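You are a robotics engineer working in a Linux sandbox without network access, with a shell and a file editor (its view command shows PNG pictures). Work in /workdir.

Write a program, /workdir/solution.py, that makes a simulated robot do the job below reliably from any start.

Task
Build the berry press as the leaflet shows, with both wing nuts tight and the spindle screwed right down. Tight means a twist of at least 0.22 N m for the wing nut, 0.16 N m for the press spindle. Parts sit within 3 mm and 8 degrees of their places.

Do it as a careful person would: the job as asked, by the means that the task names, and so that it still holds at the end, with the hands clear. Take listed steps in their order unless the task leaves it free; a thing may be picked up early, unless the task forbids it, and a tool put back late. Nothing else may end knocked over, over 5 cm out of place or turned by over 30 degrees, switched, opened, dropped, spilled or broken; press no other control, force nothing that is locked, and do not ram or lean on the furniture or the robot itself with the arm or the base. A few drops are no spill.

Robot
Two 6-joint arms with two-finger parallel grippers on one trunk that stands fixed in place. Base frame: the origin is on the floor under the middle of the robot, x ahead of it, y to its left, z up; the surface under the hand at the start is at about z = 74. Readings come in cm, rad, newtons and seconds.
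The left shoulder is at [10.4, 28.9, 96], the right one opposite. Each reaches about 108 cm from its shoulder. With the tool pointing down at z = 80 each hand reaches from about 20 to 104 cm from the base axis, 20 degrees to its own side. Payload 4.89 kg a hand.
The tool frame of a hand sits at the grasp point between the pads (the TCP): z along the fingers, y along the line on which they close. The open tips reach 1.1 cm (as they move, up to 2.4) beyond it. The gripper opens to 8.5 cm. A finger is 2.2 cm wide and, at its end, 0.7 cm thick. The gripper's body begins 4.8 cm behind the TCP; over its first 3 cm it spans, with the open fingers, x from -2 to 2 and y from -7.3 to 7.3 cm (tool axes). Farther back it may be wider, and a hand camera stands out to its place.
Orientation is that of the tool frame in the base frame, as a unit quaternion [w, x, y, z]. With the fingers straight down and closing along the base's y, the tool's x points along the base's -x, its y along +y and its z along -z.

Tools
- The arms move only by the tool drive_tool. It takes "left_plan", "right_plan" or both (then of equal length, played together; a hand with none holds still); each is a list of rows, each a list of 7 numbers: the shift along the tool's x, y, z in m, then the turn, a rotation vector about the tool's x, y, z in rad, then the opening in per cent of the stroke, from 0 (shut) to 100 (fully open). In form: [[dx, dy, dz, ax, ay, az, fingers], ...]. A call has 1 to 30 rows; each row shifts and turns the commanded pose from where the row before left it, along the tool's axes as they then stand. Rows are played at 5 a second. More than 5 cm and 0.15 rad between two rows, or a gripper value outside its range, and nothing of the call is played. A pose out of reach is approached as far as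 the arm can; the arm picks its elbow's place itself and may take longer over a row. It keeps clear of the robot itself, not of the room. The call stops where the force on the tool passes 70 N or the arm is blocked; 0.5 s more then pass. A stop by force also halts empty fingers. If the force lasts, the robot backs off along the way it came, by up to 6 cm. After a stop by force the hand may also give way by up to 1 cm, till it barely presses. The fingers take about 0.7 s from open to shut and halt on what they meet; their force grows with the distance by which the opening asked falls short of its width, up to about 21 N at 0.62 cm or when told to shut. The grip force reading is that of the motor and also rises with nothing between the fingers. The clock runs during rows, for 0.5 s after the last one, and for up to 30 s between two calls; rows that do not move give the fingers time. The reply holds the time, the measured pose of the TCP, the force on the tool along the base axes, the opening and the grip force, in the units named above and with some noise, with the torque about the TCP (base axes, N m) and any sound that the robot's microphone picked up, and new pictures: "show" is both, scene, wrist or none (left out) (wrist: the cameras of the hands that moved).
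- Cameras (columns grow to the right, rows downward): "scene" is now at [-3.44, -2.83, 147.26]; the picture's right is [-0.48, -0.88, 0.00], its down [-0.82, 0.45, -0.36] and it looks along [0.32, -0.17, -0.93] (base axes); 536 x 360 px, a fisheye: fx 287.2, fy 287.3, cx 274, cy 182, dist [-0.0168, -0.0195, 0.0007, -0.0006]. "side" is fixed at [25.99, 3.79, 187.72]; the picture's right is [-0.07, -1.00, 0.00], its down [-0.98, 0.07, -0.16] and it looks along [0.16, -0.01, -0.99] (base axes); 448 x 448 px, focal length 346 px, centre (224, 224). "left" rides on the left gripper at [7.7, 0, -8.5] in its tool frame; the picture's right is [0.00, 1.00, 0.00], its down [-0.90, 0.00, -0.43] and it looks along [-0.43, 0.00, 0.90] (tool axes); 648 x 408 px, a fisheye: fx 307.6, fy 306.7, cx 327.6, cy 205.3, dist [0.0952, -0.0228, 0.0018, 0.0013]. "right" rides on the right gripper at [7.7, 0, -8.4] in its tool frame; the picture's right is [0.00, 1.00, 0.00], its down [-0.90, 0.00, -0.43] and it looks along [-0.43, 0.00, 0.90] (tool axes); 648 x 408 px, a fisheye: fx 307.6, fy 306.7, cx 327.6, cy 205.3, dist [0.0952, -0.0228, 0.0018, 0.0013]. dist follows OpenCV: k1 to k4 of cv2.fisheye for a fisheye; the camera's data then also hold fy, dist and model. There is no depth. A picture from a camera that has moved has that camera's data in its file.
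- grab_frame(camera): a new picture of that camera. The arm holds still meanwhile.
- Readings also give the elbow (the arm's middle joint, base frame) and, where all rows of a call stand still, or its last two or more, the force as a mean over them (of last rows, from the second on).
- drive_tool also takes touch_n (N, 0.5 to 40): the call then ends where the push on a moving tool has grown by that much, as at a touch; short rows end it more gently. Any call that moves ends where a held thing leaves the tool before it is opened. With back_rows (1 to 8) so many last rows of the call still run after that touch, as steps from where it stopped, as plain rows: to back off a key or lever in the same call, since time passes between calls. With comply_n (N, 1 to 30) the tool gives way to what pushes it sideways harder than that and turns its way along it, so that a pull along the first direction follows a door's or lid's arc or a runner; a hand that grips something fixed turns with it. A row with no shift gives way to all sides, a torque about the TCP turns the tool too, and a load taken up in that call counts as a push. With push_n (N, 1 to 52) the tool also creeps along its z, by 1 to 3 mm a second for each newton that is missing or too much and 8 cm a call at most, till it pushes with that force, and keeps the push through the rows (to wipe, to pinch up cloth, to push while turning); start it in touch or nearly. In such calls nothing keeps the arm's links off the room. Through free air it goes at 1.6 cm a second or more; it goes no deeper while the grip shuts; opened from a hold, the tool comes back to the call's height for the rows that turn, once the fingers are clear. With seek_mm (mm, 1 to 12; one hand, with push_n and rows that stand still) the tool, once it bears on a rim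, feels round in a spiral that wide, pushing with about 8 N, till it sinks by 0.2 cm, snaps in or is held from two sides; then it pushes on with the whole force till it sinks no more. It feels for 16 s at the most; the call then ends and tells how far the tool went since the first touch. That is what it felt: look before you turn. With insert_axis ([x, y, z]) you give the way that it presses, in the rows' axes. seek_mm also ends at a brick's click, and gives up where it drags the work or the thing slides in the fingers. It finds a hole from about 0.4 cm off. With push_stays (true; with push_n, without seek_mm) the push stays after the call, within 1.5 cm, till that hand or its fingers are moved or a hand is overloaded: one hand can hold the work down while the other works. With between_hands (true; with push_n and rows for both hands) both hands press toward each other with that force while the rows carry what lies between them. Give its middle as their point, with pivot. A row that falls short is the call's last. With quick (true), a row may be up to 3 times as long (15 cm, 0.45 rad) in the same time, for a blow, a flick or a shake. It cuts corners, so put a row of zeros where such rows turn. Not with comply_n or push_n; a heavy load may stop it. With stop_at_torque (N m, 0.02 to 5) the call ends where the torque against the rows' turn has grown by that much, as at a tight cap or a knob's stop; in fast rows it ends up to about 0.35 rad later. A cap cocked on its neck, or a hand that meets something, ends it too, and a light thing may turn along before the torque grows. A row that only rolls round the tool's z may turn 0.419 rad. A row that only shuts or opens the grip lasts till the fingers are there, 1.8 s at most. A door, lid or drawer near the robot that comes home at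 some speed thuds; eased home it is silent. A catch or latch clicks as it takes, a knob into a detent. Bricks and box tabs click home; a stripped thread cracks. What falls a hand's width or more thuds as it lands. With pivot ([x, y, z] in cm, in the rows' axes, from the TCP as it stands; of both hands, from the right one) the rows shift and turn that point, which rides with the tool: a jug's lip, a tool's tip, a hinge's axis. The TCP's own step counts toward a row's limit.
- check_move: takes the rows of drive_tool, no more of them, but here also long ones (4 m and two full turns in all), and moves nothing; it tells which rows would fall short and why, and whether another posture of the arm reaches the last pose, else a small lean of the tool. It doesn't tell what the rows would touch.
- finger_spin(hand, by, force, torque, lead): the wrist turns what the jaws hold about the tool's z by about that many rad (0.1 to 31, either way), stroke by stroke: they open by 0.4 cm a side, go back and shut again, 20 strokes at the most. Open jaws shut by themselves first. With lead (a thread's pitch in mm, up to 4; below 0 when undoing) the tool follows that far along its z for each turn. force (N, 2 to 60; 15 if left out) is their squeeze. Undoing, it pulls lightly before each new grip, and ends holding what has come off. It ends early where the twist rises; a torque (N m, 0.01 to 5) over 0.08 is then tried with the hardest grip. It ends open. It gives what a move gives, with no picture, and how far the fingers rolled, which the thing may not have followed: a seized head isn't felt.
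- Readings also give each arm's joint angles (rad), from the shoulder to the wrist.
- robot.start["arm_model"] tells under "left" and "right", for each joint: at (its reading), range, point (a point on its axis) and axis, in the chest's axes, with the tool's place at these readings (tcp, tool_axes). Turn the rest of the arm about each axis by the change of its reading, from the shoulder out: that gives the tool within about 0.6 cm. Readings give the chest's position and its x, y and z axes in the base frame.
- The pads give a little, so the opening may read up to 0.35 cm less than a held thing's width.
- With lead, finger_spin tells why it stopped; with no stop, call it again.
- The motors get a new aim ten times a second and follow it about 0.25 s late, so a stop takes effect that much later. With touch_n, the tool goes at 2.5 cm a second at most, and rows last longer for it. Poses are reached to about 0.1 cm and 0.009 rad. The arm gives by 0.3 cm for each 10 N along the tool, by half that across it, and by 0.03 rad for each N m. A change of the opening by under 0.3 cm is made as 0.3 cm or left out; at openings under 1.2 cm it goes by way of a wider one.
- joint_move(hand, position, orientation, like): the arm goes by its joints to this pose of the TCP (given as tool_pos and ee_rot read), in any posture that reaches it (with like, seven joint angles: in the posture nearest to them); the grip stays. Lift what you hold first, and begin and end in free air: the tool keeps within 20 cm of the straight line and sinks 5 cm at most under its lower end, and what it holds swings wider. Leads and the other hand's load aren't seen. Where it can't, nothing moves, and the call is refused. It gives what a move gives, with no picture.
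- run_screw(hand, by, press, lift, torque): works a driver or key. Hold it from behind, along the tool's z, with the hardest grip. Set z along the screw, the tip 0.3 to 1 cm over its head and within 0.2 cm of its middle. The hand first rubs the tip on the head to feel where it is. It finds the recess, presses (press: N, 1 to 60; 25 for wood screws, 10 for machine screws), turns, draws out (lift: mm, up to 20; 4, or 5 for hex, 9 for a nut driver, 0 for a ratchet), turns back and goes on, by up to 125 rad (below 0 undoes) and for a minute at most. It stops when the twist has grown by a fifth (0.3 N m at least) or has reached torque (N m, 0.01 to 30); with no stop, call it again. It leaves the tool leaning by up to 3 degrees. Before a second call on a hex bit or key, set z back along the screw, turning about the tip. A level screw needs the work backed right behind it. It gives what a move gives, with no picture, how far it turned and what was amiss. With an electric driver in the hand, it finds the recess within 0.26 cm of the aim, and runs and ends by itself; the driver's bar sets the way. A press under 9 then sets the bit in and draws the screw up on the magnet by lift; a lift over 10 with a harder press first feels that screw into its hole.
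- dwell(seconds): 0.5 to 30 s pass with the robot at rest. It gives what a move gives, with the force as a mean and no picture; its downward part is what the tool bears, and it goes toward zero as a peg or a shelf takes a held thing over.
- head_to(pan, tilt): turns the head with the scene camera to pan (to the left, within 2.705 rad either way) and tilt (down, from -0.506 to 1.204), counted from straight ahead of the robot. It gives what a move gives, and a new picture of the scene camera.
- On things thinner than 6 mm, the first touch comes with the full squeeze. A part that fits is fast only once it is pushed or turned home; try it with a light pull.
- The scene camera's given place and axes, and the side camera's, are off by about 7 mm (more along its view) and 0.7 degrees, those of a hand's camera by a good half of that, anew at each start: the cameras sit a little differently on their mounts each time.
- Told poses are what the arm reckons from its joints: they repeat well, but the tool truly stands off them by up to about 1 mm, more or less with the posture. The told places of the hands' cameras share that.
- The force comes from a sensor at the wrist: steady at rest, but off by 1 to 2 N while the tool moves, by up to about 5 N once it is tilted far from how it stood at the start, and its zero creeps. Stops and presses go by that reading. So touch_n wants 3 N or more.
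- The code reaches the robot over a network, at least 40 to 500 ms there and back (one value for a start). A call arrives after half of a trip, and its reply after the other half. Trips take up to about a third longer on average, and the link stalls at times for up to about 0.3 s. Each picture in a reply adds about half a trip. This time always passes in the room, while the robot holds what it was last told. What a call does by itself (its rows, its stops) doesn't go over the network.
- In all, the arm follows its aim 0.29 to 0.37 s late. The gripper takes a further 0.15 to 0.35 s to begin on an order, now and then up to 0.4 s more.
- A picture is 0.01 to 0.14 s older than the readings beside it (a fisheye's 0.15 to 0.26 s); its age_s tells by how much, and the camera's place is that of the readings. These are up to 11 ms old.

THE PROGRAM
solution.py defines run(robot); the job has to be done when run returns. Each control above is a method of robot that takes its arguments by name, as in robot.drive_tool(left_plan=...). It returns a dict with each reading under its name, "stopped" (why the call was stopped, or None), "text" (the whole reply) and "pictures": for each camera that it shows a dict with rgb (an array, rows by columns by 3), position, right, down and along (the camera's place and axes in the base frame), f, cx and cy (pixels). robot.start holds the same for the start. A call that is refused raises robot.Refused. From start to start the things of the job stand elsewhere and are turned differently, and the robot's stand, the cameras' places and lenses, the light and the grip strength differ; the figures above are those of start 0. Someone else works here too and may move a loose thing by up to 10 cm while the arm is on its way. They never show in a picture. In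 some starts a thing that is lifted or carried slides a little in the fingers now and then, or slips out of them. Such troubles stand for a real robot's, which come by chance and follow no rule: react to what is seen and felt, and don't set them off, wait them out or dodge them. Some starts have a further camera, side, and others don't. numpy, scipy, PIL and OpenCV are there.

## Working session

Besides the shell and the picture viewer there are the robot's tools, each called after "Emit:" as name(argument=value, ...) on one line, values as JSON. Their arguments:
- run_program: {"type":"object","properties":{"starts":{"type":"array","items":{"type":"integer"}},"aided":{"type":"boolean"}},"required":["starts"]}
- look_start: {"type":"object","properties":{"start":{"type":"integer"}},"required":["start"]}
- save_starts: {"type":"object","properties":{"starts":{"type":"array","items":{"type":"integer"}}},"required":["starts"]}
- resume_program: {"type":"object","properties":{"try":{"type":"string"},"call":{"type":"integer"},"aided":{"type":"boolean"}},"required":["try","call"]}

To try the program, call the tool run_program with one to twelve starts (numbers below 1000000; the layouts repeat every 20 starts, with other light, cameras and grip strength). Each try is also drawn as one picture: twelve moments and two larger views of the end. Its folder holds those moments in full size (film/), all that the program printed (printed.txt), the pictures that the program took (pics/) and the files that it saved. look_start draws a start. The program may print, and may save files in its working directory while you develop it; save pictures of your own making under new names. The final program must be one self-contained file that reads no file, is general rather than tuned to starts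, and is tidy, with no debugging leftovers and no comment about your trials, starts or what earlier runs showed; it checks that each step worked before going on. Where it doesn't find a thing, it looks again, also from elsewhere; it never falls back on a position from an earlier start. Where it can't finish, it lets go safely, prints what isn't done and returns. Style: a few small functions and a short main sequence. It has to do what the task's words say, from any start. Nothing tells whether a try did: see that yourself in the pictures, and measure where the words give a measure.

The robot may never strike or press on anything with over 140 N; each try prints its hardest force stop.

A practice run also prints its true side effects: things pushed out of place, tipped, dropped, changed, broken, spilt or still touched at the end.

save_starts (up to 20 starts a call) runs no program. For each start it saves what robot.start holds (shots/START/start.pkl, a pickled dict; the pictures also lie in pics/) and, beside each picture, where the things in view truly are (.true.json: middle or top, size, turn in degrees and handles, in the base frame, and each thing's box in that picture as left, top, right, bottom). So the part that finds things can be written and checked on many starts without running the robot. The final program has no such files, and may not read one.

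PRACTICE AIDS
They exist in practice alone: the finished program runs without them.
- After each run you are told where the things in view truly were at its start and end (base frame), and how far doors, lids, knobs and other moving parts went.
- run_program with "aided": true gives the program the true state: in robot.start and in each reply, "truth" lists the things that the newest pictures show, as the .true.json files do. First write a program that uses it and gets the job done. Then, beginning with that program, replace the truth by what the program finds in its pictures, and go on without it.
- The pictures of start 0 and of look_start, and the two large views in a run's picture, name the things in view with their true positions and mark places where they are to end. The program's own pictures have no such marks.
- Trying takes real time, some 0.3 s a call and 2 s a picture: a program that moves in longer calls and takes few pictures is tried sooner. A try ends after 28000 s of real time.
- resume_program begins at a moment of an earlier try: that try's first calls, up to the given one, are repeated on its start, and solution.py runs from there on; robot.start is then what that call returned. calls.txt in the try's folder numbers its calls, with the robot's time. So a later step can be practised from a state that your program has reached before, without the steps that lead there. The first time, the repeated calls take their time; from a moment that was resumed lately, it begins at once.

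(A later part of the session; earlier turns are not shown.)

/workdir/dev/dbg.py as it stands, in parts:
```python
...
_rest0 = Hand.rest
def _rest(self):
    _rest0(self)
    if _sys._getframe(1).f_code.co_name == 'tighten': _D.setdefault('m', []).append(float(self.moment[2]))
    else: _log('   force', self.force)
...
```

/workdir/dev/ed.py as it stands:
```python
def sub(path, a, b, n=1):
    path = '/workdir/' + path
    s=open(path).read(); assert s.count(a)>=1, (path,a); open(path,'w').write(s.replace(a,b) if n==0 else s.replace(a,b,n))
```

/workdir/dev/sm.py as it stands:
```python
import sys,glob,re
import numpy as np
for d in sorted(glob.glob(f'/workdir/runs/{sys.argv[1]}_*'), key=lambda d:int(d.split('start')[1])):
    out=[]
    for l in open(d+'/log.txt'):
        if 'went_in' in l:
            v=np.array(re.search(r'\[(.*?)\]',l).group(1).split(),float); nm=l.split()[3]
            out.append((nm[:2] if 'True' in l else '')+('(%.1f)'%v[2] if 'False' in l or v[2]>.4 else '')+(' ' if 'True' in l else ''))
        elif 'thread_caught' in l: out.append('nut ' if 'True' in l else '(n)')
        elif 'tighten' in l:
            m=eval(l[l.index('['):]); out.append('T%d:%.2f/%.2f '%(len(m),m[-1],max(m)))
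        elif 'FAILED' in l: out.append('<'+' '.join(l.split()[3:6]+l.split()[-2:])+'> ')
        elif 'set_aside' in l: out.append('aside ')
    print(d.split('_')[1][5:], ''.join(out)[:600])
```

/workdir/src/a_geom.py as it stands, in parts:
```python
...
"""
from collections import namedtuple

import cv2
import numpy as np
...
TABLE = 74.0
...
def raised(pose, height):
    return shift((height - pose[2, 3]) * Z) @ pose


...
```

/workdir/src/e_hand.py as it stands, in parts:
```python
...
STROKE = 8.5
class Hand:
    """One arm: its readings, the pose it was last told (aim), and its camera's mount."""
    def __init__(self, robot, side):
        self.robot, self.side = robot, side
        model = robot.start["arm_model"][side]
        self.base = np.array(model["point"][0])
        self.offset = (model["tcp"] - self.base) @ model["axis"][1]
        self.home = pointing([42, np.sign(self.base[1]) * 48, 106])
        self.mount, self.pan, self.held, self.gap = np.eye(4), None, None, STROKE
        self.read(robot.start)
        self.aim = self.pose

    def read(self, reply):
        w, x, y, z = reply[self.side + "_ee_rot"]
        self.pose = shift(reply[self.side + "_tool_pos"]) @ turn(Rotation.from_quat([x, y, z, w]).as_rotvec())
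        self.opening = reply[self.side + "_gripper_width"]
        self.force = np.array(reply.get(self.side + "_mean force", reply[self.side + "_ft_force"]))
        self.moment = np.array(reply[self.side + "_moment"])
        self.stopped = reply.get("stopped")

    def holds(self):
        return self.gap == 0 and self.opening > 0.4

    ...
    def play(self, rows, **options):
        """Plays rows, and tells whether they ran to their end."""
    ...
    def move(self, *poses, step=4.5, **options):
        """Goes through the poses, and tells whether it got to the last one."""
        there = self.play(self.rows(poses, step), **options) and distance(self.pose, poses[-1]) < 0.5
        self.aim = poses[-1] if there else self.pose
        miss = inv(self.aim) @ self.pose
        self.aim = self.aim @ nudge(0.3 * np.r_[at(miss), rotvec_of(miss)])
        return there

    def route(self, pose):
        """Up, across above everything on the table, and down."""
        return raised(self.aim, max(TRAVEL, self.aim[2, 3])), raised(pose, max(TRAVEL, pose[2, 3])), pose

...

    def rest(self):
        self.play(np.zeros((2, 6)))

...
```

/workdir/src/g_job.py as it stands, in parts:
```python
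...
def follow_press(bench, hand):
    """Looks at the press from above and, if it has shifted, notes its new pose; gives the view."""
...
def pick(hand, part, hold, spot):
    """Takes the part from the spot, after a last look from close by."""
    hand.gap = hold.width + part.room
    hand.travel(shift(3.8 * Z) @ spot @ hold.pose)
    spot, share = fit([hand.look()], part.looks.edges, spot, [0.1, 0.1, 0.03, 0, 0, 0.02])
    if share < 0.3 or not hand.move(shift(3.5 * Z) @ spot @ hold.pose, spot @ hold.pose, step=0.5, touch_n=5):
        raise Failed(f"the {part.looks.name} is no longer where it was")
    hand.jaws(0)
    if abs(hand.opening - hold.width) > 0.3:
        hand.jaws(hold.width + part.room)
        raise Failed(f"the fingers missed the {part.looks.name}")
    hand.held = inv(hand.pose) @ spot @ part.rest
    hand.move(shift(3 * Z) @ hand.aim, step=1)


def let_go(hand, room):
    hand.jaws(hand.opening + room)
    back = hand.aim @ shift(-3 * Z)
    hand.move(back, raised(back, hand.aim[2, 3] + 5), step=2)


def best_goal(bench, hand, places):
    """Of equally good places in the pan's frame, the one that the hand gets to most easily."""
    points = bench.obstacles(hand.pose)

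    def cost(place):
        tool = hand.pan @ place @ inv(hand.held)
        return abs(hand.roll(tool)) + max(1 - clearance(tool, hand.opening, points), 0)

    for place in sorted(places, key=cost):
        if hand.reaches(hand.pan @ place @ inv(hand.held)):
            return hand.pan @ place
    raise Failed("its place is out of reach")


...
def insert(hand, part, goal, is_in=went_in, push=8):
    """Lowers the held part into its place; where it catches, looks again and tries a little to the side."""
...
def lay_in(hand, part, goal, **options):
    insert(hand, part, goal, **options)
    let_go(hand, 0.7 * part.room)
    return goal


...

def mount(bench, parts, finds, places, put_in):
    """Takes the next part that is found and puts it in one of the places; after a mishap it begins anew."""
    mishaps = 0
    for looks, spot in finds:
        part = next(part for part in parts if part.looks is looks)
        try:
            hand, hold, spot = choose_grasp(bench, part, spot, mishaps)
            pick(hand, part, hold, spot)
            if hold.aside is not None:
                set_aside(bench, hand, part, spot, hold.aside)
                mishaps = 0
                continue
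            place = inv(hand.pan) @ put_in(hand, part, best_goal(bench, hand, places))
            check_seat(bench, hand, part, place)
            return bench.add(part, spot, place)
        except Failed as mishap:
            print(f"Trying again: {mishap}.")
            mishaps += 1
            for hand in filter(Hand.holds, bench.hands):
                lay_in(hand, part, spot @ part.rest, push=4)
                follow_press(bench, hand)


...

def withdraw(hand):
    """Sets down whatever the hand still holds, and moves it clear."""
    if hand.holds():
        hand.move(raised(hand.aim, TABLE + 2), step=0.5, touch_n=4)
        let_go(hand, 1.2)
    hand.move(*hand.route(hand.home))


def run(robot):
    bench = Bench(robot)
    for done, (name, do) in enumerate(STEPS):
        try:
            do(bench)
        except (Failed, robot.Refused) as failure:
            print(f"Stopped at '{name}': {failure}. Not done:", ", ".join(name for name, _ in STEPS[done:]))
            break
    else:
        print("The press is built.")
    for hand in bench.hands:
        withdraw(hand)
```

Emit:
run_program(starts=[101,107,108,110,111,112,113,114,115,116,117,119])

```text
start 101: the program ran to its end; ended at 1428 s after 672 calls; force stops 0; side effects: none; picture: runs/029_start101/film.png
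truly, at the start (base frame, cm): press pan middle [46.8, -7.5, 81.6], turned -84.0 degrees; pressing plate middle [35.7, 27.2, 76.8], turned -123.0 degrees; oak stave middle [48.6, 26.2, 78.6], turned -70.0 degrees; oak stave middle [50.3, 21.5, 78.6], turned -70.0 degrees; oak stave middle [52.0, 16.8, 78.6], turned -70.0 degrees; oak stave middle [53.7, 12.1, 78.6], turned -70.0 degrees; oak stave middle [53.5, 28.0, 78.6], turned -70.0 degrees; oak stave middle [55.2, 23.3, 78.6], turned -70.0 degrees; oak stave middle [56.9, 18.6, 78.6], turned -70.0 degrees; oak stave middle [58.6, 13.9, 78.6], turned -70.0 degrees; steel hoop middle [46.6, -31.8, 74.9], turned 117.0 degrees; press beam middle [25.7, 3.3, 75.1], turned 76.0 degrees; wing nut middle [33.1, -32.5, 75.1], turned -66.0 degrees; wing nut middle [28.4, -35.6, 75.1], turned -98.0 degrees; press spindle middle [46.4, -50.2, 75.6], turned 2.0 degrees; press leaflet middle [75.3, -3.7, 87.3], turned -90.0 degrees
truly, at the end (base frame, cm): press pan middle [46.8, -7.5, 81.6], turned -84.0 degrees; pressing plate middle [48.0, -7.4, 80.2], turned -147.0 degrees; oak stave middle [43.0, -8.0, 79.4], turned -84.0 degrees; oak stave middle [44.1, -4.2, 79.4], turned 51.0 degrees; oak stave middle [48.6, -12.6, 79.4], turned 6.0 degrees; oak stave middle [47.6, -2.2, 79.4], turned 5.0 degrees; oak stave middle [51.4, -3.4, 79.4], turned -39.0 degrees; oak stave middle [53.2, -6.9, 79.4], turned -84.0 degrees; oak stave middle [52.1, -10.7, 79.4], turned 51.0 degrees; oak stave middle [44.8, -11.5, 79.4], turned -39.0 degrees; steel hoop middle [48.0, -7.4, 82.8], turned -177.0 degrees; press beam middle [48.1, -7.3, 87.3], turned 96.0 degrees; wing nut middle [47.0, 2.9, 89.1], turned -65.0 degrees;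 wing nut middle [49.1, -17.8, 89.1], turned -88.0 degrees; press spindle middle [48.1, -7.3, 87.3], turned -160.0 degrees; spindle block middle [45.1, -45.8, 76.8], turned -59.0 degrees
The press is built.

start 107: the program ran to its end; ended at 1258 s after 609 calls; force stops 0; side effects: none; picture: runs/029_start107/film.png
truly, at the start (base frame, cm): press pan middle [53.1, -7.9, 81.6], turned -104.0 degrees; pressing plate middle [34.9, 18.0, 76.8], turned 167.0 degrees; oak stave middle [52.6, 30.3, 78.6], turned -87.0 degrees; oak stave middle [52.9, 25.3, 78.6], turned -87.0 degrees; oak stave middle [53.2, 20.3, 78.6], turned -87.0 degrees; oak stave middle [53.5, 15.3, 78.6], turned -87.0 degrees; oak stave middle [57.8, 30.6, 78.6], turned -87.0 degrees; oak stave middle [58.1, 25.6, 78.6], turned -87.0 degrees; oak stave middle [58.4, 20.6, 78.6], turned -87.0 degrees; oak stave middle [58.7, 15.6, 78.6], turned -87.0 degrees; steel hoop middle [49.8, -33.0, 74.9], turned 25.0 degrees; press beam middle [31.8, -12.2, 75.1], turned -110.0 degrees; wing nut middle [33.5, -27.6, 75.1], turned -13.0 degrees; wing nut middle [32.1, -40.8, 75.1], turned 78.0 degrees; press spindle middle [34.5, -49.0, 75.6], turned -176.0 degrees; stave rack middle [55.7, 23.0, 75.2], turned -87.0 degrees
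truly, at the end (base frame, cm): press pan middle [53.1, -7.9, 81.6], turned -104.0 degrees; pressing plate middle [54.4, -8.3, 80.2], turned 150.0 degrees; oak stave middle [49.3, -7.0, 79.4], turned -104.0 degrees; oak stave middle [51.6, -3.8, 79.4], turned 31.0 degrees; oak stave middle [53.0, -13.3, 79.4], turned -14.0 degrees; oak stave middle [55.6, -3.2, 79.4], turned -14.0 degrees; oak stave middle [58.8, -5.6, 79.4], turned -59.0 degrees; oak stave middle [59.4, -9.5, 79.4], turned -104.0 degrees; oak stave middle [57.0, -12.7, 79.4], turned 31.0 degrees; oak stave middle [49.8, -10.9, 79.4], turned -59.0 degrees; steel hoop middle [54.4, -8.3, 82.8], turned 105.0 degrees; press beam middle [54.3, -8.2, 87.3], turned -104.0 degrees; wing nut middle [56.9, 1.9, 89.1], turned -74.0 degrees; wing nut middle [51.8, -18.3, 89.1], turned 94.0 degrees; press spindle middle [54.3, -8.2, 87.3], turned -146.0 degrees; spindle block middle [47.0, -46.0, 76.8], turned -90.0 degrees
The press is built.

start 108: the program ran to its end; ended at 632 s after 339 calls; force stops 0; side effects: none; picture: runs/029_start108/film.png
truly, at the start (base frame, cm): press pan middle [42.5, -7.2, 81.6], turned -95.0 degrees; pressing plate middle [38.7, 14.9, 76.8], turned 89.0 degrees; oak stave middle [53.4, 30.6, 78.6], turned -112.0 degrees; oak stave middle [51.6, 26.0, 78.6], turned -112.0 degrees; oak stave middle [49.7, 21.3, 78.6], turned -112.0 degrees; oak stave middle [47.8, 16.7, 78.6], turned -112.0 degrees; oak stave middle [58.3, 28.6, 78.6], turned -112.0 degrees; oak stave middle [56.4, 24.0, 78.6], turned -112.0 degrees; oak stave middle [54.5, 19.4, 78.6], turned -112.0 degrees; oak stave middle [52.6, 14.7, 78.6], turned -112.0 degrees;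 steel hoop middle [49.5, -32.6, 74.9], turned 84.0 degrees; press beam middle [26.8, -7.9, 75.1], turned -99.0 degrees; wing nut middle [34.7, -33.2, 75.1], turned -169.0 degrees; wing nut middle [24.3, -32.5, 75.1], turned 13.0 degrees; press spindle middle [35.7, -52.0, 75.6], turned -171.0 degrees; press leaflet middle [71.4, -16.7, 87.3], turned -87.0 degrees
truly, at the end (base frame, cm): press pan middle [42.5, -7.2, 81.6], turned -95.0 degrees; pressing plate middle [43.8, -7.3, 80.2], turned 82.0 degrees; oak stave middle [48.9, -7.8, 79.4], turned 85.0 degrees; oak stave middle [47.0, -11.3, 79.4], turned -140.0 degrees; oak stave middle [44.2, -2.1, 79.4], turned 175.0 degrees; oak stave middle [43.3, -12.5, 79.4], turned -6.0 degrees; oak stave middle [39.8, -10.6, 79.4], turned 130.0 degrees; oak stave middle [38.6, -6.8, 79.4], turned 85.0 degrees; oak stave middle [40.4, -3.3, 79.4], turned -141.0 degrees; oak stave middle [47.7, -3.9, 79.4], turned 130.0 degrees; steel hoop middle [43.8, -7.2, 82.8], turned 163.0 degrees; press beam middle [43.8, -7.2, 87.3], turned -95.0 degrees; wing nut middle [38.3, -17.7, 74.9], turned -81.0 degrees; wing nut middle [47.9, -32.1, 75.1], turned 11.0 degrees; press spindle middle [35.7, -52.0, 75.6], turned -171.0 degrees; spindle block middle [42.0, -46.0, 76.8], turned -90.0 degrees
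Trying again: the right hand was stopped or lost its load on the way.
Trying again: the right hand was stopped or lost its load on the way.
Stopped at 'first wing nut': the wing nut slipped out. Not done: first wing nut, second wing nut, spindle

start 110: the program ran to its end; ended at 1263 s after 582 calls; force stops 0; side effects: none; picture: runs/029_start110/film.png
truly, at the start (base frame, cm): press pan middle [66.1, -1.8, 81.6], turned -82.0 degrees; pressing plate middle [48.9, 18.6, 76.8], turned 160.0 degrees; oak stave middle [65.2, 31.5, 78.6], turned -88.0 degrees; oak stave middle [65.3, 26.5, 78.6], turned -88.0 degrees; oak stave middle [65.5, 21.5, 78.6], turned -88.0 degrees; oak stave middle [65.7, 16.5, 78.6], turned -88.0 degrees; oak stave middle [70.4, 31.6, 78.6], turned -88.0 degrees; oak stave middle [70.5, 26.7, 78.6], turned -88.0 degrees; oak stave middle [70.7, 21.7, 78.6], turned -88.0 degrees; oak stave middle [70.9, 16.7, 78.6], turned -88.0 degrees; steel hoop middle [64.5, -26.5, 74.9], turned -104.0 degrees; press beam middle [47.6, -1.0, 75.1], turned -83.0 degrees; wing nut middle [51.3, -30.6, 75.1], turned -56.0 degrees; wing nut middle [45.1, -31.0, 75.1], turned 63.0 degrees; press spindle middle [57.9, -50.4, 75.6], turned -171.0 degrees; spindle block middle [62.0, -41.0, 76.8], turned -90.0 degrees
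truly, at the end (base frame, cm): press pan middle [66.1, -1.8, 81.6], turned -82.0 degrees; pressing plate middle [67.5, -1.6, 80.2], turned 137.0 degrees; oak stave middle [62.2, -2.3, 79.4], turned 98.0 degrees; oak stave middle [63.2, 1.5, 79.4], turned 53.0 degrees; oak stave middle [68.1, -6.8, 79.4], turned 8.0 degrees; oak stave middle [66.7, 3.5, 79.4], turned 8.0 degrees; oak stave middle [70.5, 2.5, 79.4], turned 143.0 degrees; oak stave middle [72.5, -0.9, 79.4], turned -82.0 degrees; oak stave middle [71.5, -4.7, 79.4], turned 53.0 degrees; oak stave middle [64.3, -5.7, 79.4], turned -37.0 degrees; steel hoop middle [67.4, -1.7, 82.8], turned -6.0 degrees; press beam middle [67.3, -1.5, 87.3], turned -82.0 degrees; wing nut middle [68.8, -11.9, 89.1], turned -83.0 degrees; wing nut middle [66.0, 8.7, 89.1], turned 105.0 degrees; press spindle middle [67.3, -1.5, 87.3], turned -140.0 degrees; spindle block middle [62.0, -41.0, 76.8], turned -90.0 degrees
The press is built.

start 111: the program ran to its end; ended at 1239 s after 615 calls; force stops 0; side effects: none; picture: runs/029_start111/film.png
truly, at the start (base frame, cm): press pan middle [48.3, 2.5, 81.6], turned -9.0 degrees; pressing plate middle [37.0, 25.1, 76.8], turned 166.0 degrees; oak stave middle [49.3, 37.8, 78.6], turned -76.0 degrees; oak stave middle [50.6, 33.0, 78.6], turned -76.0 degrees; oak stave middle [51.8, 28.1, 78.6], turned -76.0 degrees; oak stave middle [53.1, 23.3, 78.6], turned -76.0 degrees; oak stave middle [54.3, 39.1, 78.6], turned -76.0 degrees; oak stave middle [55.6, 34.3, 78.6], turned -76.0 degrees; oak stave middle [56.8, 29.4, 78.6], turned -76.0 degrees; oak stave middle [58.1, 24.6, 78.6], turned -76.0 degrees; steel hoop middle [55.8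, -22.5, 74.9], turned -79.0 degrees; press beam middle [27.4, 17.4, 75.1], turned -94.0 degrees; wing nut middle [30.9, -4.5, 75.1], turned -58.0 degrees; wing nut middle [34.1, -18.7, 75.1], turned 67.0 degrees; press spindle middle [35.6, -41.9, 75.6], turned -167.0 degrees; press leaflet middle [78.9, 5.1, 87.3], turned -95.0 degrees
truly, at the end (base frame, cm): press pan middle [48.3, 2.5, 81.6], turned -10.0 degrees; pressing plate middle [48.4, 3.7, 80.2], turned 127.0 degrees; oak stave middle [47.7, -1.4, 79.4], turned -9.0 degrees; oak stave middle [44.3, 0.7, 79.4], turned -54.0 degrees; oak stave middle [53.6, 2.9, 79.4], turned -99.0 degrees; oak stave middle [43.4, 4.6, 79.4], turned -100.0 degrees; oak stave middle [45.5, 8.0, 79.4], turned 35.0 degrees; oak stave middle [49.4, 8.9, 79.4], turned -9.0 degrees; oak stave middle [52.8, 6.7, 79.4], turned -55.0 degrees; oak stave middle [51.5, -0.5, 79.4], turned 35.0 degrees; steel hoop middle [48.4, 3.7, 82.8], turned -89.0 degrees; press beam middle [48.6, 3.6, 87.3], turned -10.0 degrees; wing nut middle [58.8, 2.0, 89.1], turned -102.0 degrees; wing nut middle [38.3, 5.4, 89.1], turned 119.0 degrees; press spindle middle [48.6, 3.6, 87.3], turned -153.0 degrees; spindle block middle [47.0, -36.0, 76.8], turned -90.0 degrees
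The press is built.

start 112: the program ran to its end; ended at 1231 s after 597 calls; force stops 0; side effects: none; picture: runs/029_start112/film.png
truly, at the start (base frame, cm): press pan middle [55.2, 1.4, 81.6], turned -119.0 degrees; pressing plate middle [34.6, 29.5, 76.8], turned 91.0 degrees; oak stave middle [60.5, 37.7, 78.6], turned -98.0 degrees; oak stave middle [59.8, 32.8, 78.6], turned -98.0 degrees; oak stave middle [59.1, 27.8, 78.6], turned -98.0 degrees; oak stave middle [58.4, 22.9, 78.6], turned -98.0 degrees; oak stave middle [65.6, 37.0, 78.6], turned -98.0 degrees; oak stave middle [64.9, 32.1, 78.6], turned -98.0 degrees; oak stave middle [64.2, 27.1, 78.6], turned -98.0 degrees; oak stave middle [63.5, 22.2, 78.6], turned -98.0 degrees; steel hoop middle [56.2, -22.7, 74.9], turned -82.0 degrees; press beam middle [35.5, 10.4, 75.1], turned 98.0 degrees; wing nut middle [43.6, -24.8, 75.1], turned 92.0 degrees; wing nut middle [36.8, -24.3, 75.1], turned -55.0 degrees; press spindle middle [59.6, -43.3, 75.6], turned -167.0 degrees; stave rack middle [62.0, 30.0, 75.2], turned -98.0 degrees
truly, at the end (base frame, cm): press pan middle [55.2, 1.4, 81.6], turned -120.0 degrees; pressing plate middle [56.3, 0.9, 80.2], turned 62.0 degrees; oak stave middle [51.8, 3.3, 79.4], turned -119.0 degrees; oak stave middle [54.9, 5.8, 79.4], turned -165.0 degrees; oak stave middle [53.8, -3.8, 79.4], turned 150.0 degrees; oak stave middle [58.9, 5.3, 79.4], turned -30.0 degrees; oak stave middle [61.3, 2.2, 79.4], turned 105.0 degrees; oak stave middle [60.9, -1.8, 79.4], turned -119.0 degrees; oak stave middle [57.7, -4.2, 79.4], turned -165.0 degrees; oak stave middle [51.3, -0.5, 79.4], turned 105.0 degrees; steel hoop middle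 [56.2, 0.7, 82.8], turned -20.0 degrees; press beam middle [56.4, 0.9, 87.3], turned -120.0 degrees; wing nut middle [51.2, -8.2, 89.1], turned 65.0 degrees; wing nut middle [61.4, 9.9, 89.1], turned -74.0 degrees; press spindle middle [56.4, 0.9, 87.3], turned -135.0 degrees; spindle block middle [52.0, -36.0, 76.8], turned -90.0 degrees
The press is built.

start 113: the program ran to its end; ended at 1533 s after 689 calls; force stops 0; side effects: none; picture: runs/029_start113/film.png
truly, at the start (base frame, cm): press pan middle [56.7, -7.6, 81.6], turned -5.0 degrees; pressing plate middle [37.1, 9.7, 76.8], turned 104.0 degrees; oak stave middle [59.5, 28.0, 78.6], turned -115.0 degrees; oak stave middle [57.4, 23.4, 78.6], turned -115.0 degrees; oak stave middle [55.3, 18.9, 78.6], turned -115.0 degrees; oak stave middle [53.2, 14.4, 78.6], turned -115.0 degrees; oak stave middle [64.2, 25.8, 78.6], turned -115.0 degrees; oak stave middle [62.1, 21.3, 78.6], turned -115.0 degrees; oak stave middle [60.0, 16.7, 78.6], turned -115.0 degrees; oak stave middle [57.9, 12.2, 78.6], turned -115.0 degrees; steel hoop middle [50.2, -30.3, 74.9], turned -178.0 degrees; press beam middle [36.4, -9.9, 75.1], turned 71.0 degrees; wing nut middle [37.8, -35.8, 75.1], turned 40.0 degrees; wing nut middle [41.1, -46.1, 75.1], turned 145.0 degrees; press spindle middle [52.9, -48.0, 75.8], turned 144.0 degrees; stave rack middle [58.7, 20.1, 75.2], turned -115.0 degrees
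truly, at the end (base frame, cm): press pan middle [56.7, -7.6, 81.6], turned -5.0 degrees; pressing plate middle [56.7, -6.3, 80.2], turned 99.0 degrees; oak stave middle [56.3, -11.5, 79.4], turned 175.0 degrees; oak stave middle [52.8, -9.7, 79.4], turned 130.0 degrees; oak stave middle [62.0, -6.8, 79.4], turned 85.0 degrees; oak stave middle [51.6, -5.9, 79.4], turned 85.0 degrees; oak stave middle [53.5, -2.4, 79.4], turned -140.0 degrees; oak stave middle [57.3, -1.2, 79.4], turned 175.0 degrees; oak stave middle [60.8, -3.0, 79.4], turned 130.0 degrees; oak stave middle [60.1, -10.3, 79.4], turned -140.0 degrees; steel hoop middle [56.8, -6.5, 82.8], turned -169.0 degrees; press beam middle [56.7, -6.3, 87.3], turned -5.0 degrees; wing nut middle [67.2, -7.3, 89.1], turned 65.0 degrees; wing nut middle [46.4, -5.5, 89.1], turned 103.0 degrees; press spindle middle [56.7, -6.3, 87.3], turned -137.0 degrees; spindle block middle [57.8, -47.0, 76.8], turned -94.0 degrees
Trying again: the right hand was stopped or lost its load on the way.
Trying again: the beam is no longer where it was.
The press is built.

start 114: the program ran to its end; ended at 680 s after 355 calls; force stops 0; side effects: none; picture: runs/029_start114/film.png
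truly, at the start (base frame, cm): press pan middle [41.6, -7.2, 81.6], turned -89.0 degrees; pressing plate middle [30.5, 12.4, 76.8], turned -11.0 degrees; oak stave middle [48.7, 28.3, 78.6], turned -89.0 degrees; oak stave middle [48.8, 23.3, 78.6], turned -89.0 degrees; oak stave middle [49.0, 18.3, 78.6], turned -89.0 degrees; oak stave middle [49.1, 13.3, 78.6], turned -89.0 degrees; oak stave middle [53.9, 28.4, 78.6], turned -89.0 degrees; oak stave middle [54.0, 23.4, 78.6], turned -89.0 degrees; oak stave middle [54.2, 18.4, 78.6], turned -89.0 degrees; oak stave middle [54.3, 13.4, 78.6], turned -89.0 degrees; steel hoop middle [49.8, -29.9, 74.9], turned 126.0 degrees; press beam middle [25.3, -10.6, 75.1], turned -99.0 degrees; wing nut middle [35.8, -30.2, 75.1], turned 11.0 degrees; wing nut middle [25.1, -43.7, 75.1], turned -156.0 degrees; press spindle middle [57.6, -51.4, 75.6], turned 155.0 degrees; press leaflet middle [75.9, -5.7, 87.3], turned -92.0 degrees
truly, at the end (base frame, cm): press pan middle [41.6, -7.2, 81.6], turned -89.0 degrees; pressing plate middle [42.8, -7.2, 80.2], turned -10.0 degrees; oak stave middle [37.7, -7.3, 79.4], turned -89.0 degrees; oak stave middle [39.1, -3.6, 79.4], turned 46.0 degrees; oak stave middle [43.0, -12.4, 79.4], turned 1.0 degrees; oak stave middle [42.8, -2.0, 79.4], turned 1.0 degrees; oak stave middle [46.5, -3.5, 79.4], turned -44.0 degrees; oak stave middle [48.1, -7.1, 79.4], turned -89.0 degrees; oak stave middle [46.6, -10.8, 79.4], turned 46.0 degrees; oak stave middle [39.3, -11.0, 79.4], turned -44.0 degrees; steel hoop middle [42.8, -7.2, 82.8], turned -140.0 degrees; press beam middle [42.9, -7.2, 87.3], turned -89.0 degrees; wing nut middle [30.2, -31.3, 75.1], turned -176.0 degrees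; wing nut middle [22.7, -42.5, 74.9], turned -93.0 degrees; press spindle middle [57.6, -51.4, 75.6], turned 155.0 degrees; spindle block middle [42.0, -46.0, 76.8], turned -90.0 degrees
Trying again: the hoop slipped out.
Trying again: the right hand was stopped or lost its load on the way.
Trying again: the right hand was stopped or lost its load on the way.
Stopped at 'first wing nut': the wing nut slipped out. Not done: first wing nut, second wing nut, spindle

start 115: the program ran to its end; ended at 1157 s after 595 calls; force stops 0; side effects: none; picture: runs/029_start115/film.png
truly, at the start (base frame, cm): press pan middle [52.2, 1.5, 81.6], turned -97.0 degrees; pressing plate middle [33.0, 35.4, 76.8], turned -161.0 degrees; oak stave middle [53.1, 39.7, 78.6], turned -105.0 degrees; oak stave middle [51.8, 34.9, 78.6], turned -105.0 degrees; oak stave middle [50.5, 30.1, 78.6], turned -105.0 degrees; oak stave middle [49.3, 25.2, 78.6], turned -105.0 degrees; oak stave middle [58.1, 38.4, 78.6], turned -105.0 degrees; oak stave middle [56.9, 33.5, 78.6], turned -105.0 degrees; oak stave middle [55.6, 28.7, 78.6], turned -105.0 degrees; oak stave middle [54.3, 23.9, 78.6], turned -105.0 degrees; steel hoop middle [53.0, -21.7, 74.9], turned -110.0 degrees; press beam middle [33.9, 10.3, 75.1], turned -102.0 degrees; wing nut middle [32.0, -7.3, 75.1], turned -41.0 degrees; wing nut middle [36.3, -21.0, 75.1], turned -163.0 degrees; press spindle middle [55.4, -46.7, 75.6], turned -6.0 degrees; stave rack middle [53.7, 31.8, 75.2], turned -105.0 degrees
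truly, at the end (base frame, cm): press pan middle [52.2, 1.5, 81.6], turned -97.0 degrees; pressing plate middle [53.6, 1.4, 80.2], turned 132.0 degrees; oak stave middle [48.4, 2.0, 79.4], turned 83.0 degrees; oak stave middle [50.3, 5.5, 79.4], turned -142.0 degrees; oak stave middle [52.9, -3.8, 79.4], turned 173.0 degrees; oak stave middle [54.1, 6.6, 79.4], turned 174.0 degrees; oak stave middle [57.6, 4.6, 79.4], turned 128.0 degrees; oak stave middle [58.7, 0.8, 79.4], turned 83.0 degrees; oak stave middle [56.7, -2.7, 79.4], turned -142.0 degrees; oak stave middle [49.4, -1.8, 79.4], turned 128.0 degrees; steel hoop middle [53.5, 1.4, 82.8], turned -26.0 degrees; press beam middle [53.4, 1.3, 87.3], turned -97.0 degrees; wing nut middle [52.2, -8.9, 89.1], turned 160.0 degrees; wing nut middle [54.8, 11.7, 89.1], turned -68.0 degrees; press spindle middle [53.4, 1.3, 87.3], turned -131.0 degrees; spindle block middle [47.0, -36.0, 76.8], turned -90.0 degrees
The press is built.

start 116: the program ran to its end; ended at 1265 s after 605 calls; force stops 0; side effects: none; picture: runs/029_start116/film.png
truly, at the start (base frame, cm): press pan middle [46.8, 4.0, 81.6], turned 89.0 degrees; pressing plate middle [31.5, 25.4, 76.8], turned -2.0 degrees; oak stave middle [46.9, 35.7, 78.6], turned -73.0 degrees; oak stave middle [48.4, 30.9, 78.6], turned -73.0 degrees; oak stave middle [49.8, 26.1, 78.6], turned -73.0 degrees; oak stave middle [51.3, 21.3, 78.6], turned -73.0 degrees; oak stave middle [51.9, 37.2, 78.6], turned -73.0 degrees; oak stave middle [53.4, 32.4, 78.6], turned -73.0 degrees; oak stave middle [54.8, 27.6, 78.6], turned -73.0 degrees; oak stave middle [56.2, 22.8, 78.6], turned -73.0 degrees; steel hoop middle [49.7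, -20.3, 74.9], turned -88.0 degrees; press beam middle [32.0, 2.2, 75.1], turned -85.0 degrees; wing nut middle [37.6, -25.0, 75.1], turned 110.0 degrees; wing nut middle [30.4, -23.8, 75.1], turned -78.0 degrees; press spindle middle [51.7, -44.2, 75.6], turned -118.0 degrees; stave rack middle [51.6, 29.3, 75.2], turned -73.0 degrees
truly, at the end (base frame, cm): press pan middle [46.9, 4.0, 81.6], turned 89.0 degrees; pressing plate middle [45.5, 4.0, 80.2], turned -33.0 degrees; oak stave middle [40.4, 4.1, 79.4], turned -91.0 degrees; oak stave middle [42.0, 7.7, 79.4], turned 44.0 degrees; oak stave middle [45.5, -1.2, 79.4], turned -1.0 degrees; oak stave middle [45.7, 9.2, 79.4], turned -1.0 degrees; oak stave middle [49.4, 7.6, 79.4], turned -46.0 degrees; oak stave middle [50.8, 4.0, 79.4], turned -91.0 degrees; oak stave middle [49.2, 0.2, 79.4], turned 44.0 degrees; oak stave middle [41.9, 0.4, 79.4], turned -46.0 degrees; steel hoop middle [45.6, 4.1, 82.8], turned 10.0 degrees; press beam middle [45.6, 4.0, 87.3], turned -91.0 degrees; wing nut middle [45.4, -6.4, 89.1], turned 108.0 degrees; wing nut middle [45.8, 14.4, 89.1], turned -62.0 degrees; press spindle middle [45.6, 4.0, 87.3], turned 125.0 degrees; spindle block middle [56.8, -38.2, 76.8], turned -97.0 degrees
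Trying again: the right hand was stopped or lost its load on the way.
The press is built.

start 117: the program ran to its end; ended at 1332 s after 617 calls; force stops 0; side effects: none; picture: runs/029_start117/film.png
truly, at the start (base frame, cm): press pan middle [47.0, -4.5, 81.6], turned 89.0 degrees; pressing plate middle [27.9, 8.0, 76.8], turned -33.0 degrees; oak stave middle [47.0, 32.0, 78.6], turned -101.0 degrees; oak stave middle [46.0, 27.1, 78.6], turned -101.0 degrees; oak stave middle [45.1, 22.2, 78.6], turned -101.0 degrees; oak stave middle [44.1, 17.3, 78.6], turned -101.0 degrees; oak stave middle [52.1, 31.0, 78.6], turned -101.0 degrees; oak stave middle [51.1, 26.1, 78.6], turned -101.0 degrees; oak stave middle [50.2, 21.2, 78.6], turned -101.0 degrees; oak stave middle [49.2, 16.3, 78.6], turned -101.0 degrees; steel hoop middle [52.8, -28.3, 74.9], turned -77.0 degrees; press beam middle [27.7, -24.6, 75.1], turned -84.0 degrees; wing nut middle [40.4, -19.4, 75.1], turned 1.0 degrees; wing nut middle [37.3, -25.3, 75.1], turned 47.0 degrees; press spindle middle [60.0, -40.5, 75.6], turned 103.0 degrees; press leaflet middle [77.4, -4.2, 87.3], turned -89.0 degrees
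truly, at the end (base frame, cm): press pan middle [47.0, -4.5, 81.6], turned 89.0 degrees; pressing plate middle [45.8, -4.5, 80.2], turned -34.0 degrees; oak stave middle [40.5, -4.4, 79.4], turned 89.0 degrees; oak stave middle [42.1, -0.8, 79.4], turned -136.0 degrees; oak stave middle [45.6, -9.7, 79.4], turned -1.0 degrees; oak stave middle [45.8, 0.7, 79.4], turned -1.0 degrees; oak stave middle [49.4, -0.9, 79.4], turned 134.0 degrees; oak stave middle [50.9, -4.6, 79.4], turned 89.0 degrees; oak stave middle [49.3, -8.3, 79.4], turned -136.0 degrees; oak stave middle [42.0, -8.0, 79.4], turned -46.0 degrees; steel hoop middle [45.7, -4.5, 82.8], turned 11.0 degrees; press beam middle [45.6, -4.4, 87.3], turned 89.0 degrees; wing nut middle [45.5, -14.9, 89.1], turned 96.0 degrees; wing nut middle [45.9, 5.9, 89.1], turned 118.0 degrees; press spindle middle [45.6, -4.4, 87.3], turned -141.0 degrees; spindle block middle [42.0, -41.0, 76.8], turned -90.0 degrees
The press is built.

start 119: the program ran to its end; ended at 1253 s after 652 calls; force stops 0; side effects: none; picture: runs/029_start119/film.png
truly, at the start (base frame, cm): press pan middle [53.0, -14.5, 81.6], turned -96.0 degrees; pressing plate middle [37.8, 11.2, 76.8], turned -113.0 degrees; oak stave middle [55.9, 30.1, 78.6], turned -114.0 degrees; oak stave middle [53.9, 25.5, 78.6], turned -114.0 degrees; oak stave middle [51.9, 20.9, 78.6], turned -114.0 degrees; oak stave middle [49.9, 16.4, 78.6], turned -114.0 degrees; oak stave middle [60.6, 28.0, 78.6], turned -114.0 degrees; oak stave middle [58.6, 23.4, 78.6], turned -114.0 degrees; oak stave middle [56.6, 18.9, 78.6], turned -114.0 degrees; oak stave middle [54.7, 14.3, 78.6], turned -114.0 degrees; steel hoop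 middle [52.1, -35.3, 74.9], turned 89.0 degrees; press beam middle [37.9, -17.9, 75.1], turned -94.0 degrees; wing nut middle [39.3, -36.9, 75.1], turned 36.0 degrees; wing nut middle [38.8, -45.5, 75.1], turned 100.0 degrees; press spindle middle [55.3, -55.5, 75.6], turned 13.0 degrees; press leaflet middle [80.3, -17.3, 87.3], turned -75.0 degrees
truly, at the end (base frame, cm): press pan middle [53.0, -14.5, 81.6], turned -95.0 degrees; pressing plate middle [54.4, -14.6, 80.2], turned -118.0 degrees; oak stave middle [49.1, -14.1, 79.4], turned 84.0 degrees; oak stave middle [50.9, -10.6, 79.4], turned -141.0 degrees; oak stave middle [53.7, -19.8, 79.4], turned 174.0 degrees; oak stave middle [54.7, -9.5, 79.4], turned 175.0 degrees; oak stave middle [58.3, -11.3, 79.4], turned 129.0 degrees; oak stave middle [59.5, -15.1, 79.4], turned 85.0 degrees; oak stave middle [57.6, -18.6, 79.4], turned -140.0 degrees; oak stave middle [50.2, -17.9, 79.4], turned 130.0 degrees; steel hoop middle [54.3, -14.6, 82.8], turned -126.0 degrees; press beam middle [54.3, -14.6, 87.3], turned -95.0 degrees; wing nut middle [53.3, -24.9, 89.1], turned 84.0 degrees; wing nut middle [55.2, -4.2, 89.1], turned 106.0 degrees; press spindle middle [54.3, -14.6, 87.3], turned -160.0 degrees; spindle block middle [52.0, -46.0, 76.8], turned -90.0 degrees
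Trying again: the plate is no longer where it was.
The press is built.
```

```bash
cd /workdir; python dev/sm.py 029 | cut -c1-330; for s in 108 114; do echo "== $s"; sed -n '/went_in.* beam True/,$p' runs/029_start$s/log.txt | grep -v -E "sightings #[0-9]+ (rack|block|plate|hoop|spindle)|fit insert|check_seat|follow_press" | cut -c1-200 | awk '/check:/{c++; if(c>2) next} !/check:/{if(c>2) print "   ("c" checks)"; c=0} {print}' | head -44; done
```

```text
101 st st st (1.9)(1.8)(1.9)st st st st (1.9)st pl ho(0.9) be nut T6:0.31/0.31 wi aside nut T13:0.42/0.42 sp aside sp T9:0.24/0.24 
107 (1.9)st st st st st st st st pl ho(1.0) be wi aside nut T5:0.28/0.28 nut T6:0.29/0.29 sp T10:0.24/0.24 
108 st st st st st st st st pl(0.6) <the right hand way #243> ho(0.9) be wi aside <the right hand way #333> <the wing nut out #337> <the wing nut out #337> <the wing nut out #337> 
110 st st st st st (2.1)st st st pl ho(1.0) be nut T9:0.35/0.35 nut T5:0.31/0.31 sp T9:0.24/0.24 
111 st st (1.7)(1.7)(1.7)(1.7)(1.7)st st st st st st pl ho(0.9) be nut T10:0.37/0.37 nut T9:0.29/0.29 sp T8:0.26/0.26 
112 st st st st st st st st pl ho(1.0) be nut T14:0.36/0.36 nut T10:0.31/0.31 (3.4)sp T5:0.25/0.25 
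113 (2.4)(1.9)st st (1.8)(1.9)(1.8)st st st st st st pl <the right hand way #273> ho(0.9) <the beam is was #313> be nut T10:0.40/0.40 nut T13:0.35/0.35 sp aside sp T9:0.26/0.26 
114 st st st st st (1.9)st st (1.9)(1.9)st pl <the hoop slipped out #264> <the hoop slipped out #264> ho(0.9) be <the right hand way #337> <the right hand way #337> <the right hand way #349> <the wing nut out #353> <the wing nut out #353> <the wing nut out #353> 
115 st st st st st st (1.9)st st pl ho(0.9) be nut T10:0.35/0.35 nut T9:0.30/0.30 (3.4)sp T8:0.26/0.26 
116 st st st st st st st st pl <the right hand way #245> ho(0.8) be nut T10:0.31/0.31 nut T9:0.32/0.32 sp T8:0.22/0.22 
117 st st st st st st st st pl ho(1.0) be wi aside nut T9:0.30/0.30 nut T12:0.39/0.39 sp T8:0.26/0.26 
119 st st st st st st st st <the plate is was #215> pl ho(1.2) be (n)(n)(n)nut T7:0.30/0.30 nut T7:0.27/0.27 sp T11:0.23/0.23 
== 108
 553.2 went_in #293 beam True [ 0.05 -0.05  0.15 -0.21 -0.22 -0.14] F [ 0.  -0.2 -0.2]
 559.6   fit <genexpr> pan_edges v91 [-0.02 -0.   -0.03  0.    0.    0.09] 0.27 [43.76 -7.19 77.32] 
 559.6   fit <genexpr> frame_edges v91 [-0.07  0.06  0.07  0.    0.   -0.06] 0.64 [43.82 -7.15 77.42] 
 559.6   fit <genexpr> pan_edges v91 [-0.03  0.   -0.01  0.    0.   -1.51] 0.27 [43.76 -7.18 77.34] 
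 559.6   fit <genexpr> frame_edges v91 [-0.07  0.06  0.07  0.    0.   -0.08] 0.64 [43.82 -7.15 77.42] 
 565.3 sightings #302 wing nut v92 [[7.0, 24.4, -32.5, 13.4], [7.0, 34.8, -33.2, 11.9]]
 565.3    check: right hand would fall short: row 5 (row 5: the arm would meet the robot's body; short by 16.3 cm and 0.0 rad; another posture of t
 565.3    check: right hand would fall short: row 5 (row 5: the arm would meet the robot's body; short by 16.3 cm and 0.0 rad; another posture of t
   (4 checks)
 574.7   fit pick nut_edges v93 [-0.02 -0.   -0.    0.    0.    1.55] 0.82 [ 24.36 -32.47  73.99] 
 581.0 pick #312 ('wing nut', 'right', 1.88, 10.6)
 587.0 look_at_held #317 wing nut [ 0.08  0.01 -0.17  0.33  1.94 -4.28]
 590.9 went_in #319 wing nut True [-0.   -0.04 -0.17 -0.18  0.07  0.01] F [ 0.3 -0.2  0.5]
 593.8 set_aside #321 
 599.3 sightings #325 wing nut v96 [[7.0, 48.0, -32.0, 10.7], [7.0, 34.7, -33.2, 11.4]]
 609.5   fit pick nut_edges v97 [-0.01  0.08 -0.    0.    0.    0.07] 0.90 [ 34.77 -33.23  73.98] 
 616.2 pick #331 ('wing nut', 'right', 4.36, 0.0)
 620.2    #333 ['heard: thud', 'stopped in row 15 (right hand): the held thing left the tool; the commanded pose is now the measured one']
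 620.2 insert FAILED the right hand was stopped or lost its load on the way #333
 625.6 look_at_held FAILED the wing nut slipped out #337
 625.6 insert FAILED the wing nut slipped out #337
 625.6 mount FAILED the wing nut slipped out #337
 631.7 end
== 114
 609.4 went_in #314 beam True [ 0.    0.01  0.13 -0.1  -0.06  0.25] F [-0.4 -1.6  1.5]
 616.4   fit <genexpr> pan_edges v99 [-0.01 -0.    0.02  0.    0.   -0.02] 0.27 [42.92 -7.21 77.46] 
 616.4   fit <genexpr> frame_edges v99 [ 0.01 -0.05  0.1   0.    0.    0.21] 0.59 [42.97 -7.2  77.55] 
 616.4   fit <genexpr> pan_edges v99 [ 0.01  0.01 -0.    0.    0.   -1.31] 0.27 [42.91 -7.2  77.45] 
 616.4   fit <genexpr> frame_edges v99 [ 0.01 -0.06  0.09  0.    0.    0.26] 0.60 [42.98 -7.2  77.54] 
 623.1 sightings #323 wing nut v100 [[7.0, 35.8, -30.0, 10.8], [7.0, 25.1, -43.7, 25.5]]
 623.1    check: right hand would fall short: row 3, 4 (row 3: the arm would meet the robot's body; short by 0.8 cm and 0.087 rad; another posture 
 623.1    check: right hand would fall short: row 5, 6 (row 5: the arm would meet the robot's body; short by 1.6 cm and 0.716 rad; another posture 
   (6 checks)
 633.7   fit pick nut_edges v101 [-0.02  0.12  0.01  0.    0.   -0.64] 0.90 [ 25.16 -43.78  73.98] 
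 641.1 pick #335 ('wing nut', 'right', 4.35, 11.1)
 643.6    #337 ['stopped in row 5 (right hand): the held thing left the tool; the commanded pose is now the measured one']
 643.6 insert FAILED the right hand was stopped or lost its load on the way #337
 643.6 set_aside FAILED the right hand was stopped or lost its load on the way #337
 649.3 sightings #341 wing nut v102 [[7.0, 35.8, -30.2, 12.1], [7.0, 23.4, -42.8, 76.1]]
 659.7   fit pick nut_edges v103 [-0.04  0.11  0.01  0.    0.   -0.17] 0.86 [ 35.87 -30.3   73.98] 
 667.1 pick #347 ('wing nut', 'right', 4.35, 0.0)
 669.3    #349 ['heard: thud', 'stopped in row 5 (right hand): the held thing left the tool; the commanded pose is now the measured one']
 669.3 insert FAILED the right hand was stopped or lost its load on the way #349
 673.3 look_at_held FAILED the wing nut slipped out #353
 673.3 insert FAILED the wing nut slipped out #353
 673.3 mount FAILED the wing nut slipped out #353
 679.8 end
```

```bash
cd /workdir && python - <<'E'
exec(open('dev/ed.py').read())
sub('src/a_geom.py','from collections import namedtuple\n','from collections import namedtuple\nfrom contextlib import suppress\n')
sub('src/e_hand.py','''        self.mount, self.pan, self.held, self.gap = np.eye(4), None, None, STROKE
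''','''        self.mount, self.pan, self.gap = np.eye(4), None, STROKE
        self.held, self.held_width = None, STROKE
''')
sub('src/e_hand.py','self.opening > 0.4','self.opening > self.held_width - 0.45')
sub('src/g_job.py','''    hand.held = inv(hand.pose) @ spot @ part.rest
''','''    hand.held, hand.held_width = inv(hand.pose) @ spot @ part.rest, hold.width
''')
E
grep -n "holds" src/*.py
```

```text
src/e_hand.py:31:    def holds(self):
src/g_job.py:180:    if not hand.holds():
src/g_job.py:200:        if hand.holds() and is_in(hand, part, goal):
src/g_job.py:267:            for hand in filter(Hand.holds, bench.hands):
src/g_job.py:390:    """Sets down whatever the hand still holds, and moves it clear."""
src/g_job.py:391:    if hand.holds():
```

```bash
cd /workdir && python - <<'E'
exec(open('dev/ed.py').read())
sub('src/e_hand.py','''        self.mount, self.pan, self.gap = np.eye(4), None, STROKE
        self.held, self.held_width = None, STROKE
''','''        self.mount, self.pan, self.held, self.gap = np.eye(4), None, None, STROKE
''')
sub('src/e_hand.py','self.opening > self.held_width - 0.45','self.opening > 0.4')
sub('src/e_hand.py','''    def rest(self):
        self.play(np.zeros((2, 6)))''','''    def rest(self, rows=2):
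        self.play(np.zeros((rows, 6)))''')
sub('dev/dbg.py','''def _rest(self):
    _rest0(self)''','''def _rest(self, *a):
    _rest0(self, *a)''')
sub('src/g_job.py','''    hand.held, hand.held_width = inv(hand.pose) @ spot @ part.rest, hold.width
''','''    hand.held = inv(hand.pose) @ spot @ part.rest
''')
sub('src/g_job.py','''def best_goal(''','''def set_down(hand):
    """Lowers whatever the hand still holds till it touches, and opens the fingers."""
    if hand.holds():
        hand.move(raised(hand.aim, TABLE + 2), step=0.5, touch_n=4)
    if hand.gap == 0:
        let_go(hand, 1.2)


def best_goal(''')
sub('src/g_job.py','''def mount(''','''def put_back(bench, hand, part, spot):
    """Lets the fingers finish closing and, if the part is still between them, returns it to its spot."""
    hand.rest(5)
    if hand.holds():
        with suppress(Failed):
            insert(hand, part, spot @ part.rest, push=4)
    set_down(hand)
    follow_press(bench, hand)


def mount(''')
sub('src/g_job.py','''            for hand in filter(Hand.holds, bench.hands):
                lay_in(hand, part, spot @ part.rest, push=4)
                follow_press(bench, hand)
''','''            for hand in bench.hands:
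                if hand.gap == 0:
                    put_back(bench, hand, part, spot)
''')
sub('src/g_job.py','''def withdraw(hand):
    """Sets down whatever the hand still holds, and moves it clear."""
    if hand.holds():
        hand.move(raised(hand.aim, TABLE + 2), step=0.5, touch_n=4)
        let_go(hand, 1.2)
    hand.move(*hand.route(hand.home))


''','')
sub('src/g_job.py','''        withdraw(hand)''','''        set_down(hand)
        hand.move(*hand.route(hand.home))''')
E
for s in 111 101 113; do echo == $s; grep -E "went_in.*stave|look_at_held #.*stave" runs/029_start$s/log.txt | paste - - | grep -A1 False | sed 's/look_at_held//; s/went_in//; s/stave//g; s/  */ /g' | cut -c1-170; done; grep -E "thread_caught|look_at_held #.*nut" runs/029_start119/log.txt | cut -c1-120
```

```text
== 111
 231.6 #113 [ 0.15 0.01 -0.36 0. 0.7 -0.02]	 235.6 #115 False [ 0.05 0.07 1.7 -0.01 0.02 -0.05] F [0.7 0.9 0.2]
 239.3 #119 [ 0.18 0.01 -0.35 -0.05 1.41 -0.03]	 243.4 #121 False [-0.09 0.07 1.73 0.05 0.02 -0.16] F [0.7 0.3 0. ]
 247.0 #125 [ 0.13 0.01 -0.33 -0.04 1.24 -0.03]	 250.8 #127 False [ 0.02 -0.2 1.72 -0.25 0.21 -0.01] F [ 1. 1.1 -0.3]
 254.6 #131 [ 0.17 0.03 -0.32 0.07 1.42 -0.03]	 258.5 #133 False [ 0.1 0.16 1.72 0.17 0.03 -0. ] F [ 1. -0.8 0.3]
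 262.2 #137 [ 0.18 0. -0.31 -0.07 2.06 -0.02]	 266.4 #139 False [-0.15 -0.08 1.73 -0.07 0.1 -0.05] F [1.5 0.2 0.2]
 270.1 #143 [ 0.13 0.06 -0.28 -0.07 2.26 -0.05]	 275.5 #145 True [ 0.15 -0.03 -0.19 0.09 -0.25 0.02] F [3.6 0.8 2.2]
== 101
 267.6 #129 [ 0.11 0.08 -0.21 -0. -0.05 -0.07]	 271.9 #131 False [-0.02 0.04 1.86 0.08 0.03 -0.14] F [-1.6 0. 1. ]
 276.0 #135 [ 0.1 0.09 -0.23 0.04 1.15 -0.1 ]	 280.4 #137 False [-0.02 0.06 1.82 -0.17 0.19 0.31] F [-1.8 -0.3 -0.3]
 284.5 #141 [ 0.04 0.07 -0.18 0.13 -0.09 -0.07]	 289.2 #143 False [-0.01 -0.12 1.91 -0.11 0. -0.22] F [-1.5 -0.1 0.9]
 293.4 #147 [ 0.09 0.1 -0.25 0.09 0.69 -0.1 ]	 298.9 #149 True [ 0.14 0.09 -0.16 0.12 -0.21 0.32] F [-3.3 0.8 4.9]
--
 412.8 #219 [-0.06 0.04 -0.17 -0.31 -0.17 -0.06]	 417.3 #221 False [-0.02 0.02 1.86 0.21 0.05 0.07] F [-1.4 0.4 0.8]
 421.4 #225 [-0.08 0.06 -0.15 -0.31 0.21 -0.07]	 427.3 #227 True [ 0.02 0.03 -0.08 -0.29 0.13 0.06] F [-1.5 -0.3 5. ]
== 113
 178.7 #75 [-0.12 -0.04 -0.42 0.03 -1.13 0.05]	 182.7 #77 False [-0.02 0. 2.38 -0.01 -0.12 -0.06] F [ 0.2 -1.1 2. ]
 187.1 #81 [-0.18 -0.07 -0.93 -0.19 -4.13 0.1 ]	 191.6 #83 False [-0.03 0.1 1.9 0.14 0.04 -0.07] F [ 0.4 -0.6 1.3]
 195.9 #87 [-0.18 -0.05 -0.89 -0.48 -3.46 0.06]	 201.7 #89 True [ 0.03 -0.07 -0.03 0.06 -0.12 -0.14] F [-1. 0.4 7.7]
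--
 265.7 #123 [ 0.17 0.01 -0.24 0.29 0.82 -0.02]	 270.3 #125 False [ 0.01 0. 1.79 -0.03 0.13 0.23] F [0.2 0.1 1.3]
 274.6 #129 [ 0.17 -0. -0.22 0.23 1.33 -0.01]	 279.3 #131 False [-0.06 0.05 1.85 0.09 -0.29 0.08] F [-0.3 -0.6 1.3]
 283.6 #135 [ 0.19 0.02 -0.19 0.13 1.9 -0.02]	 288.1 #137 False [ 0.07 -0.1 1.84 -0.07 0.13 0.08] F [-0.4 -0.4 0.7]
 292.4 #141 [ 0.19 0.01 -0.14 0.08 2.32 0. ]	 298.2 #143 True [ 0.1 0.09 -0.09 -0.18 -0.12 -0.01] F [-2. -2.5 6.5]
 529.9 look_at_held #308 wing nut [-0.04 -0.02  0.13  1.07  0.43  0.23]
 548.2 thread_caught #323 False [  -0.05   -0.03    0.77    1.08   -2.14 -136.88]
 553.8 look_at_held #327 wing nut [-0.05 -0.    0.18  3.03  0.41 -0.22]
 571.8 thread_caught #342 False [  -0.08    0.03    0.84    1.09   -7.2  -137.5 ]
 577.4 look_at_held #346 wing nut [-0.06  0.    0.2   2.85 -0.45 -0.99]
 595.4 thread_caught #361 False [   0.02   -0.14    0.95   -1.09   -6.86 -138.04]
 600.9 look_at_held #365 wing nut [-0.04  0.04  0.04 -1.2   0.08 -0.98]
 614.1 thread_caught #375 True [   0.03   -0.09   -0.08   -0.54    2.55 -137.93]
 845.6 look_at_held #471 wing nut [ 0.01 -0.    0.08  0.8  -0.43  1.15]
 858.8 thread_caught #481 True [  -0.     -0.14   -0.05   -1.04   -2.61 -137.11]
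```

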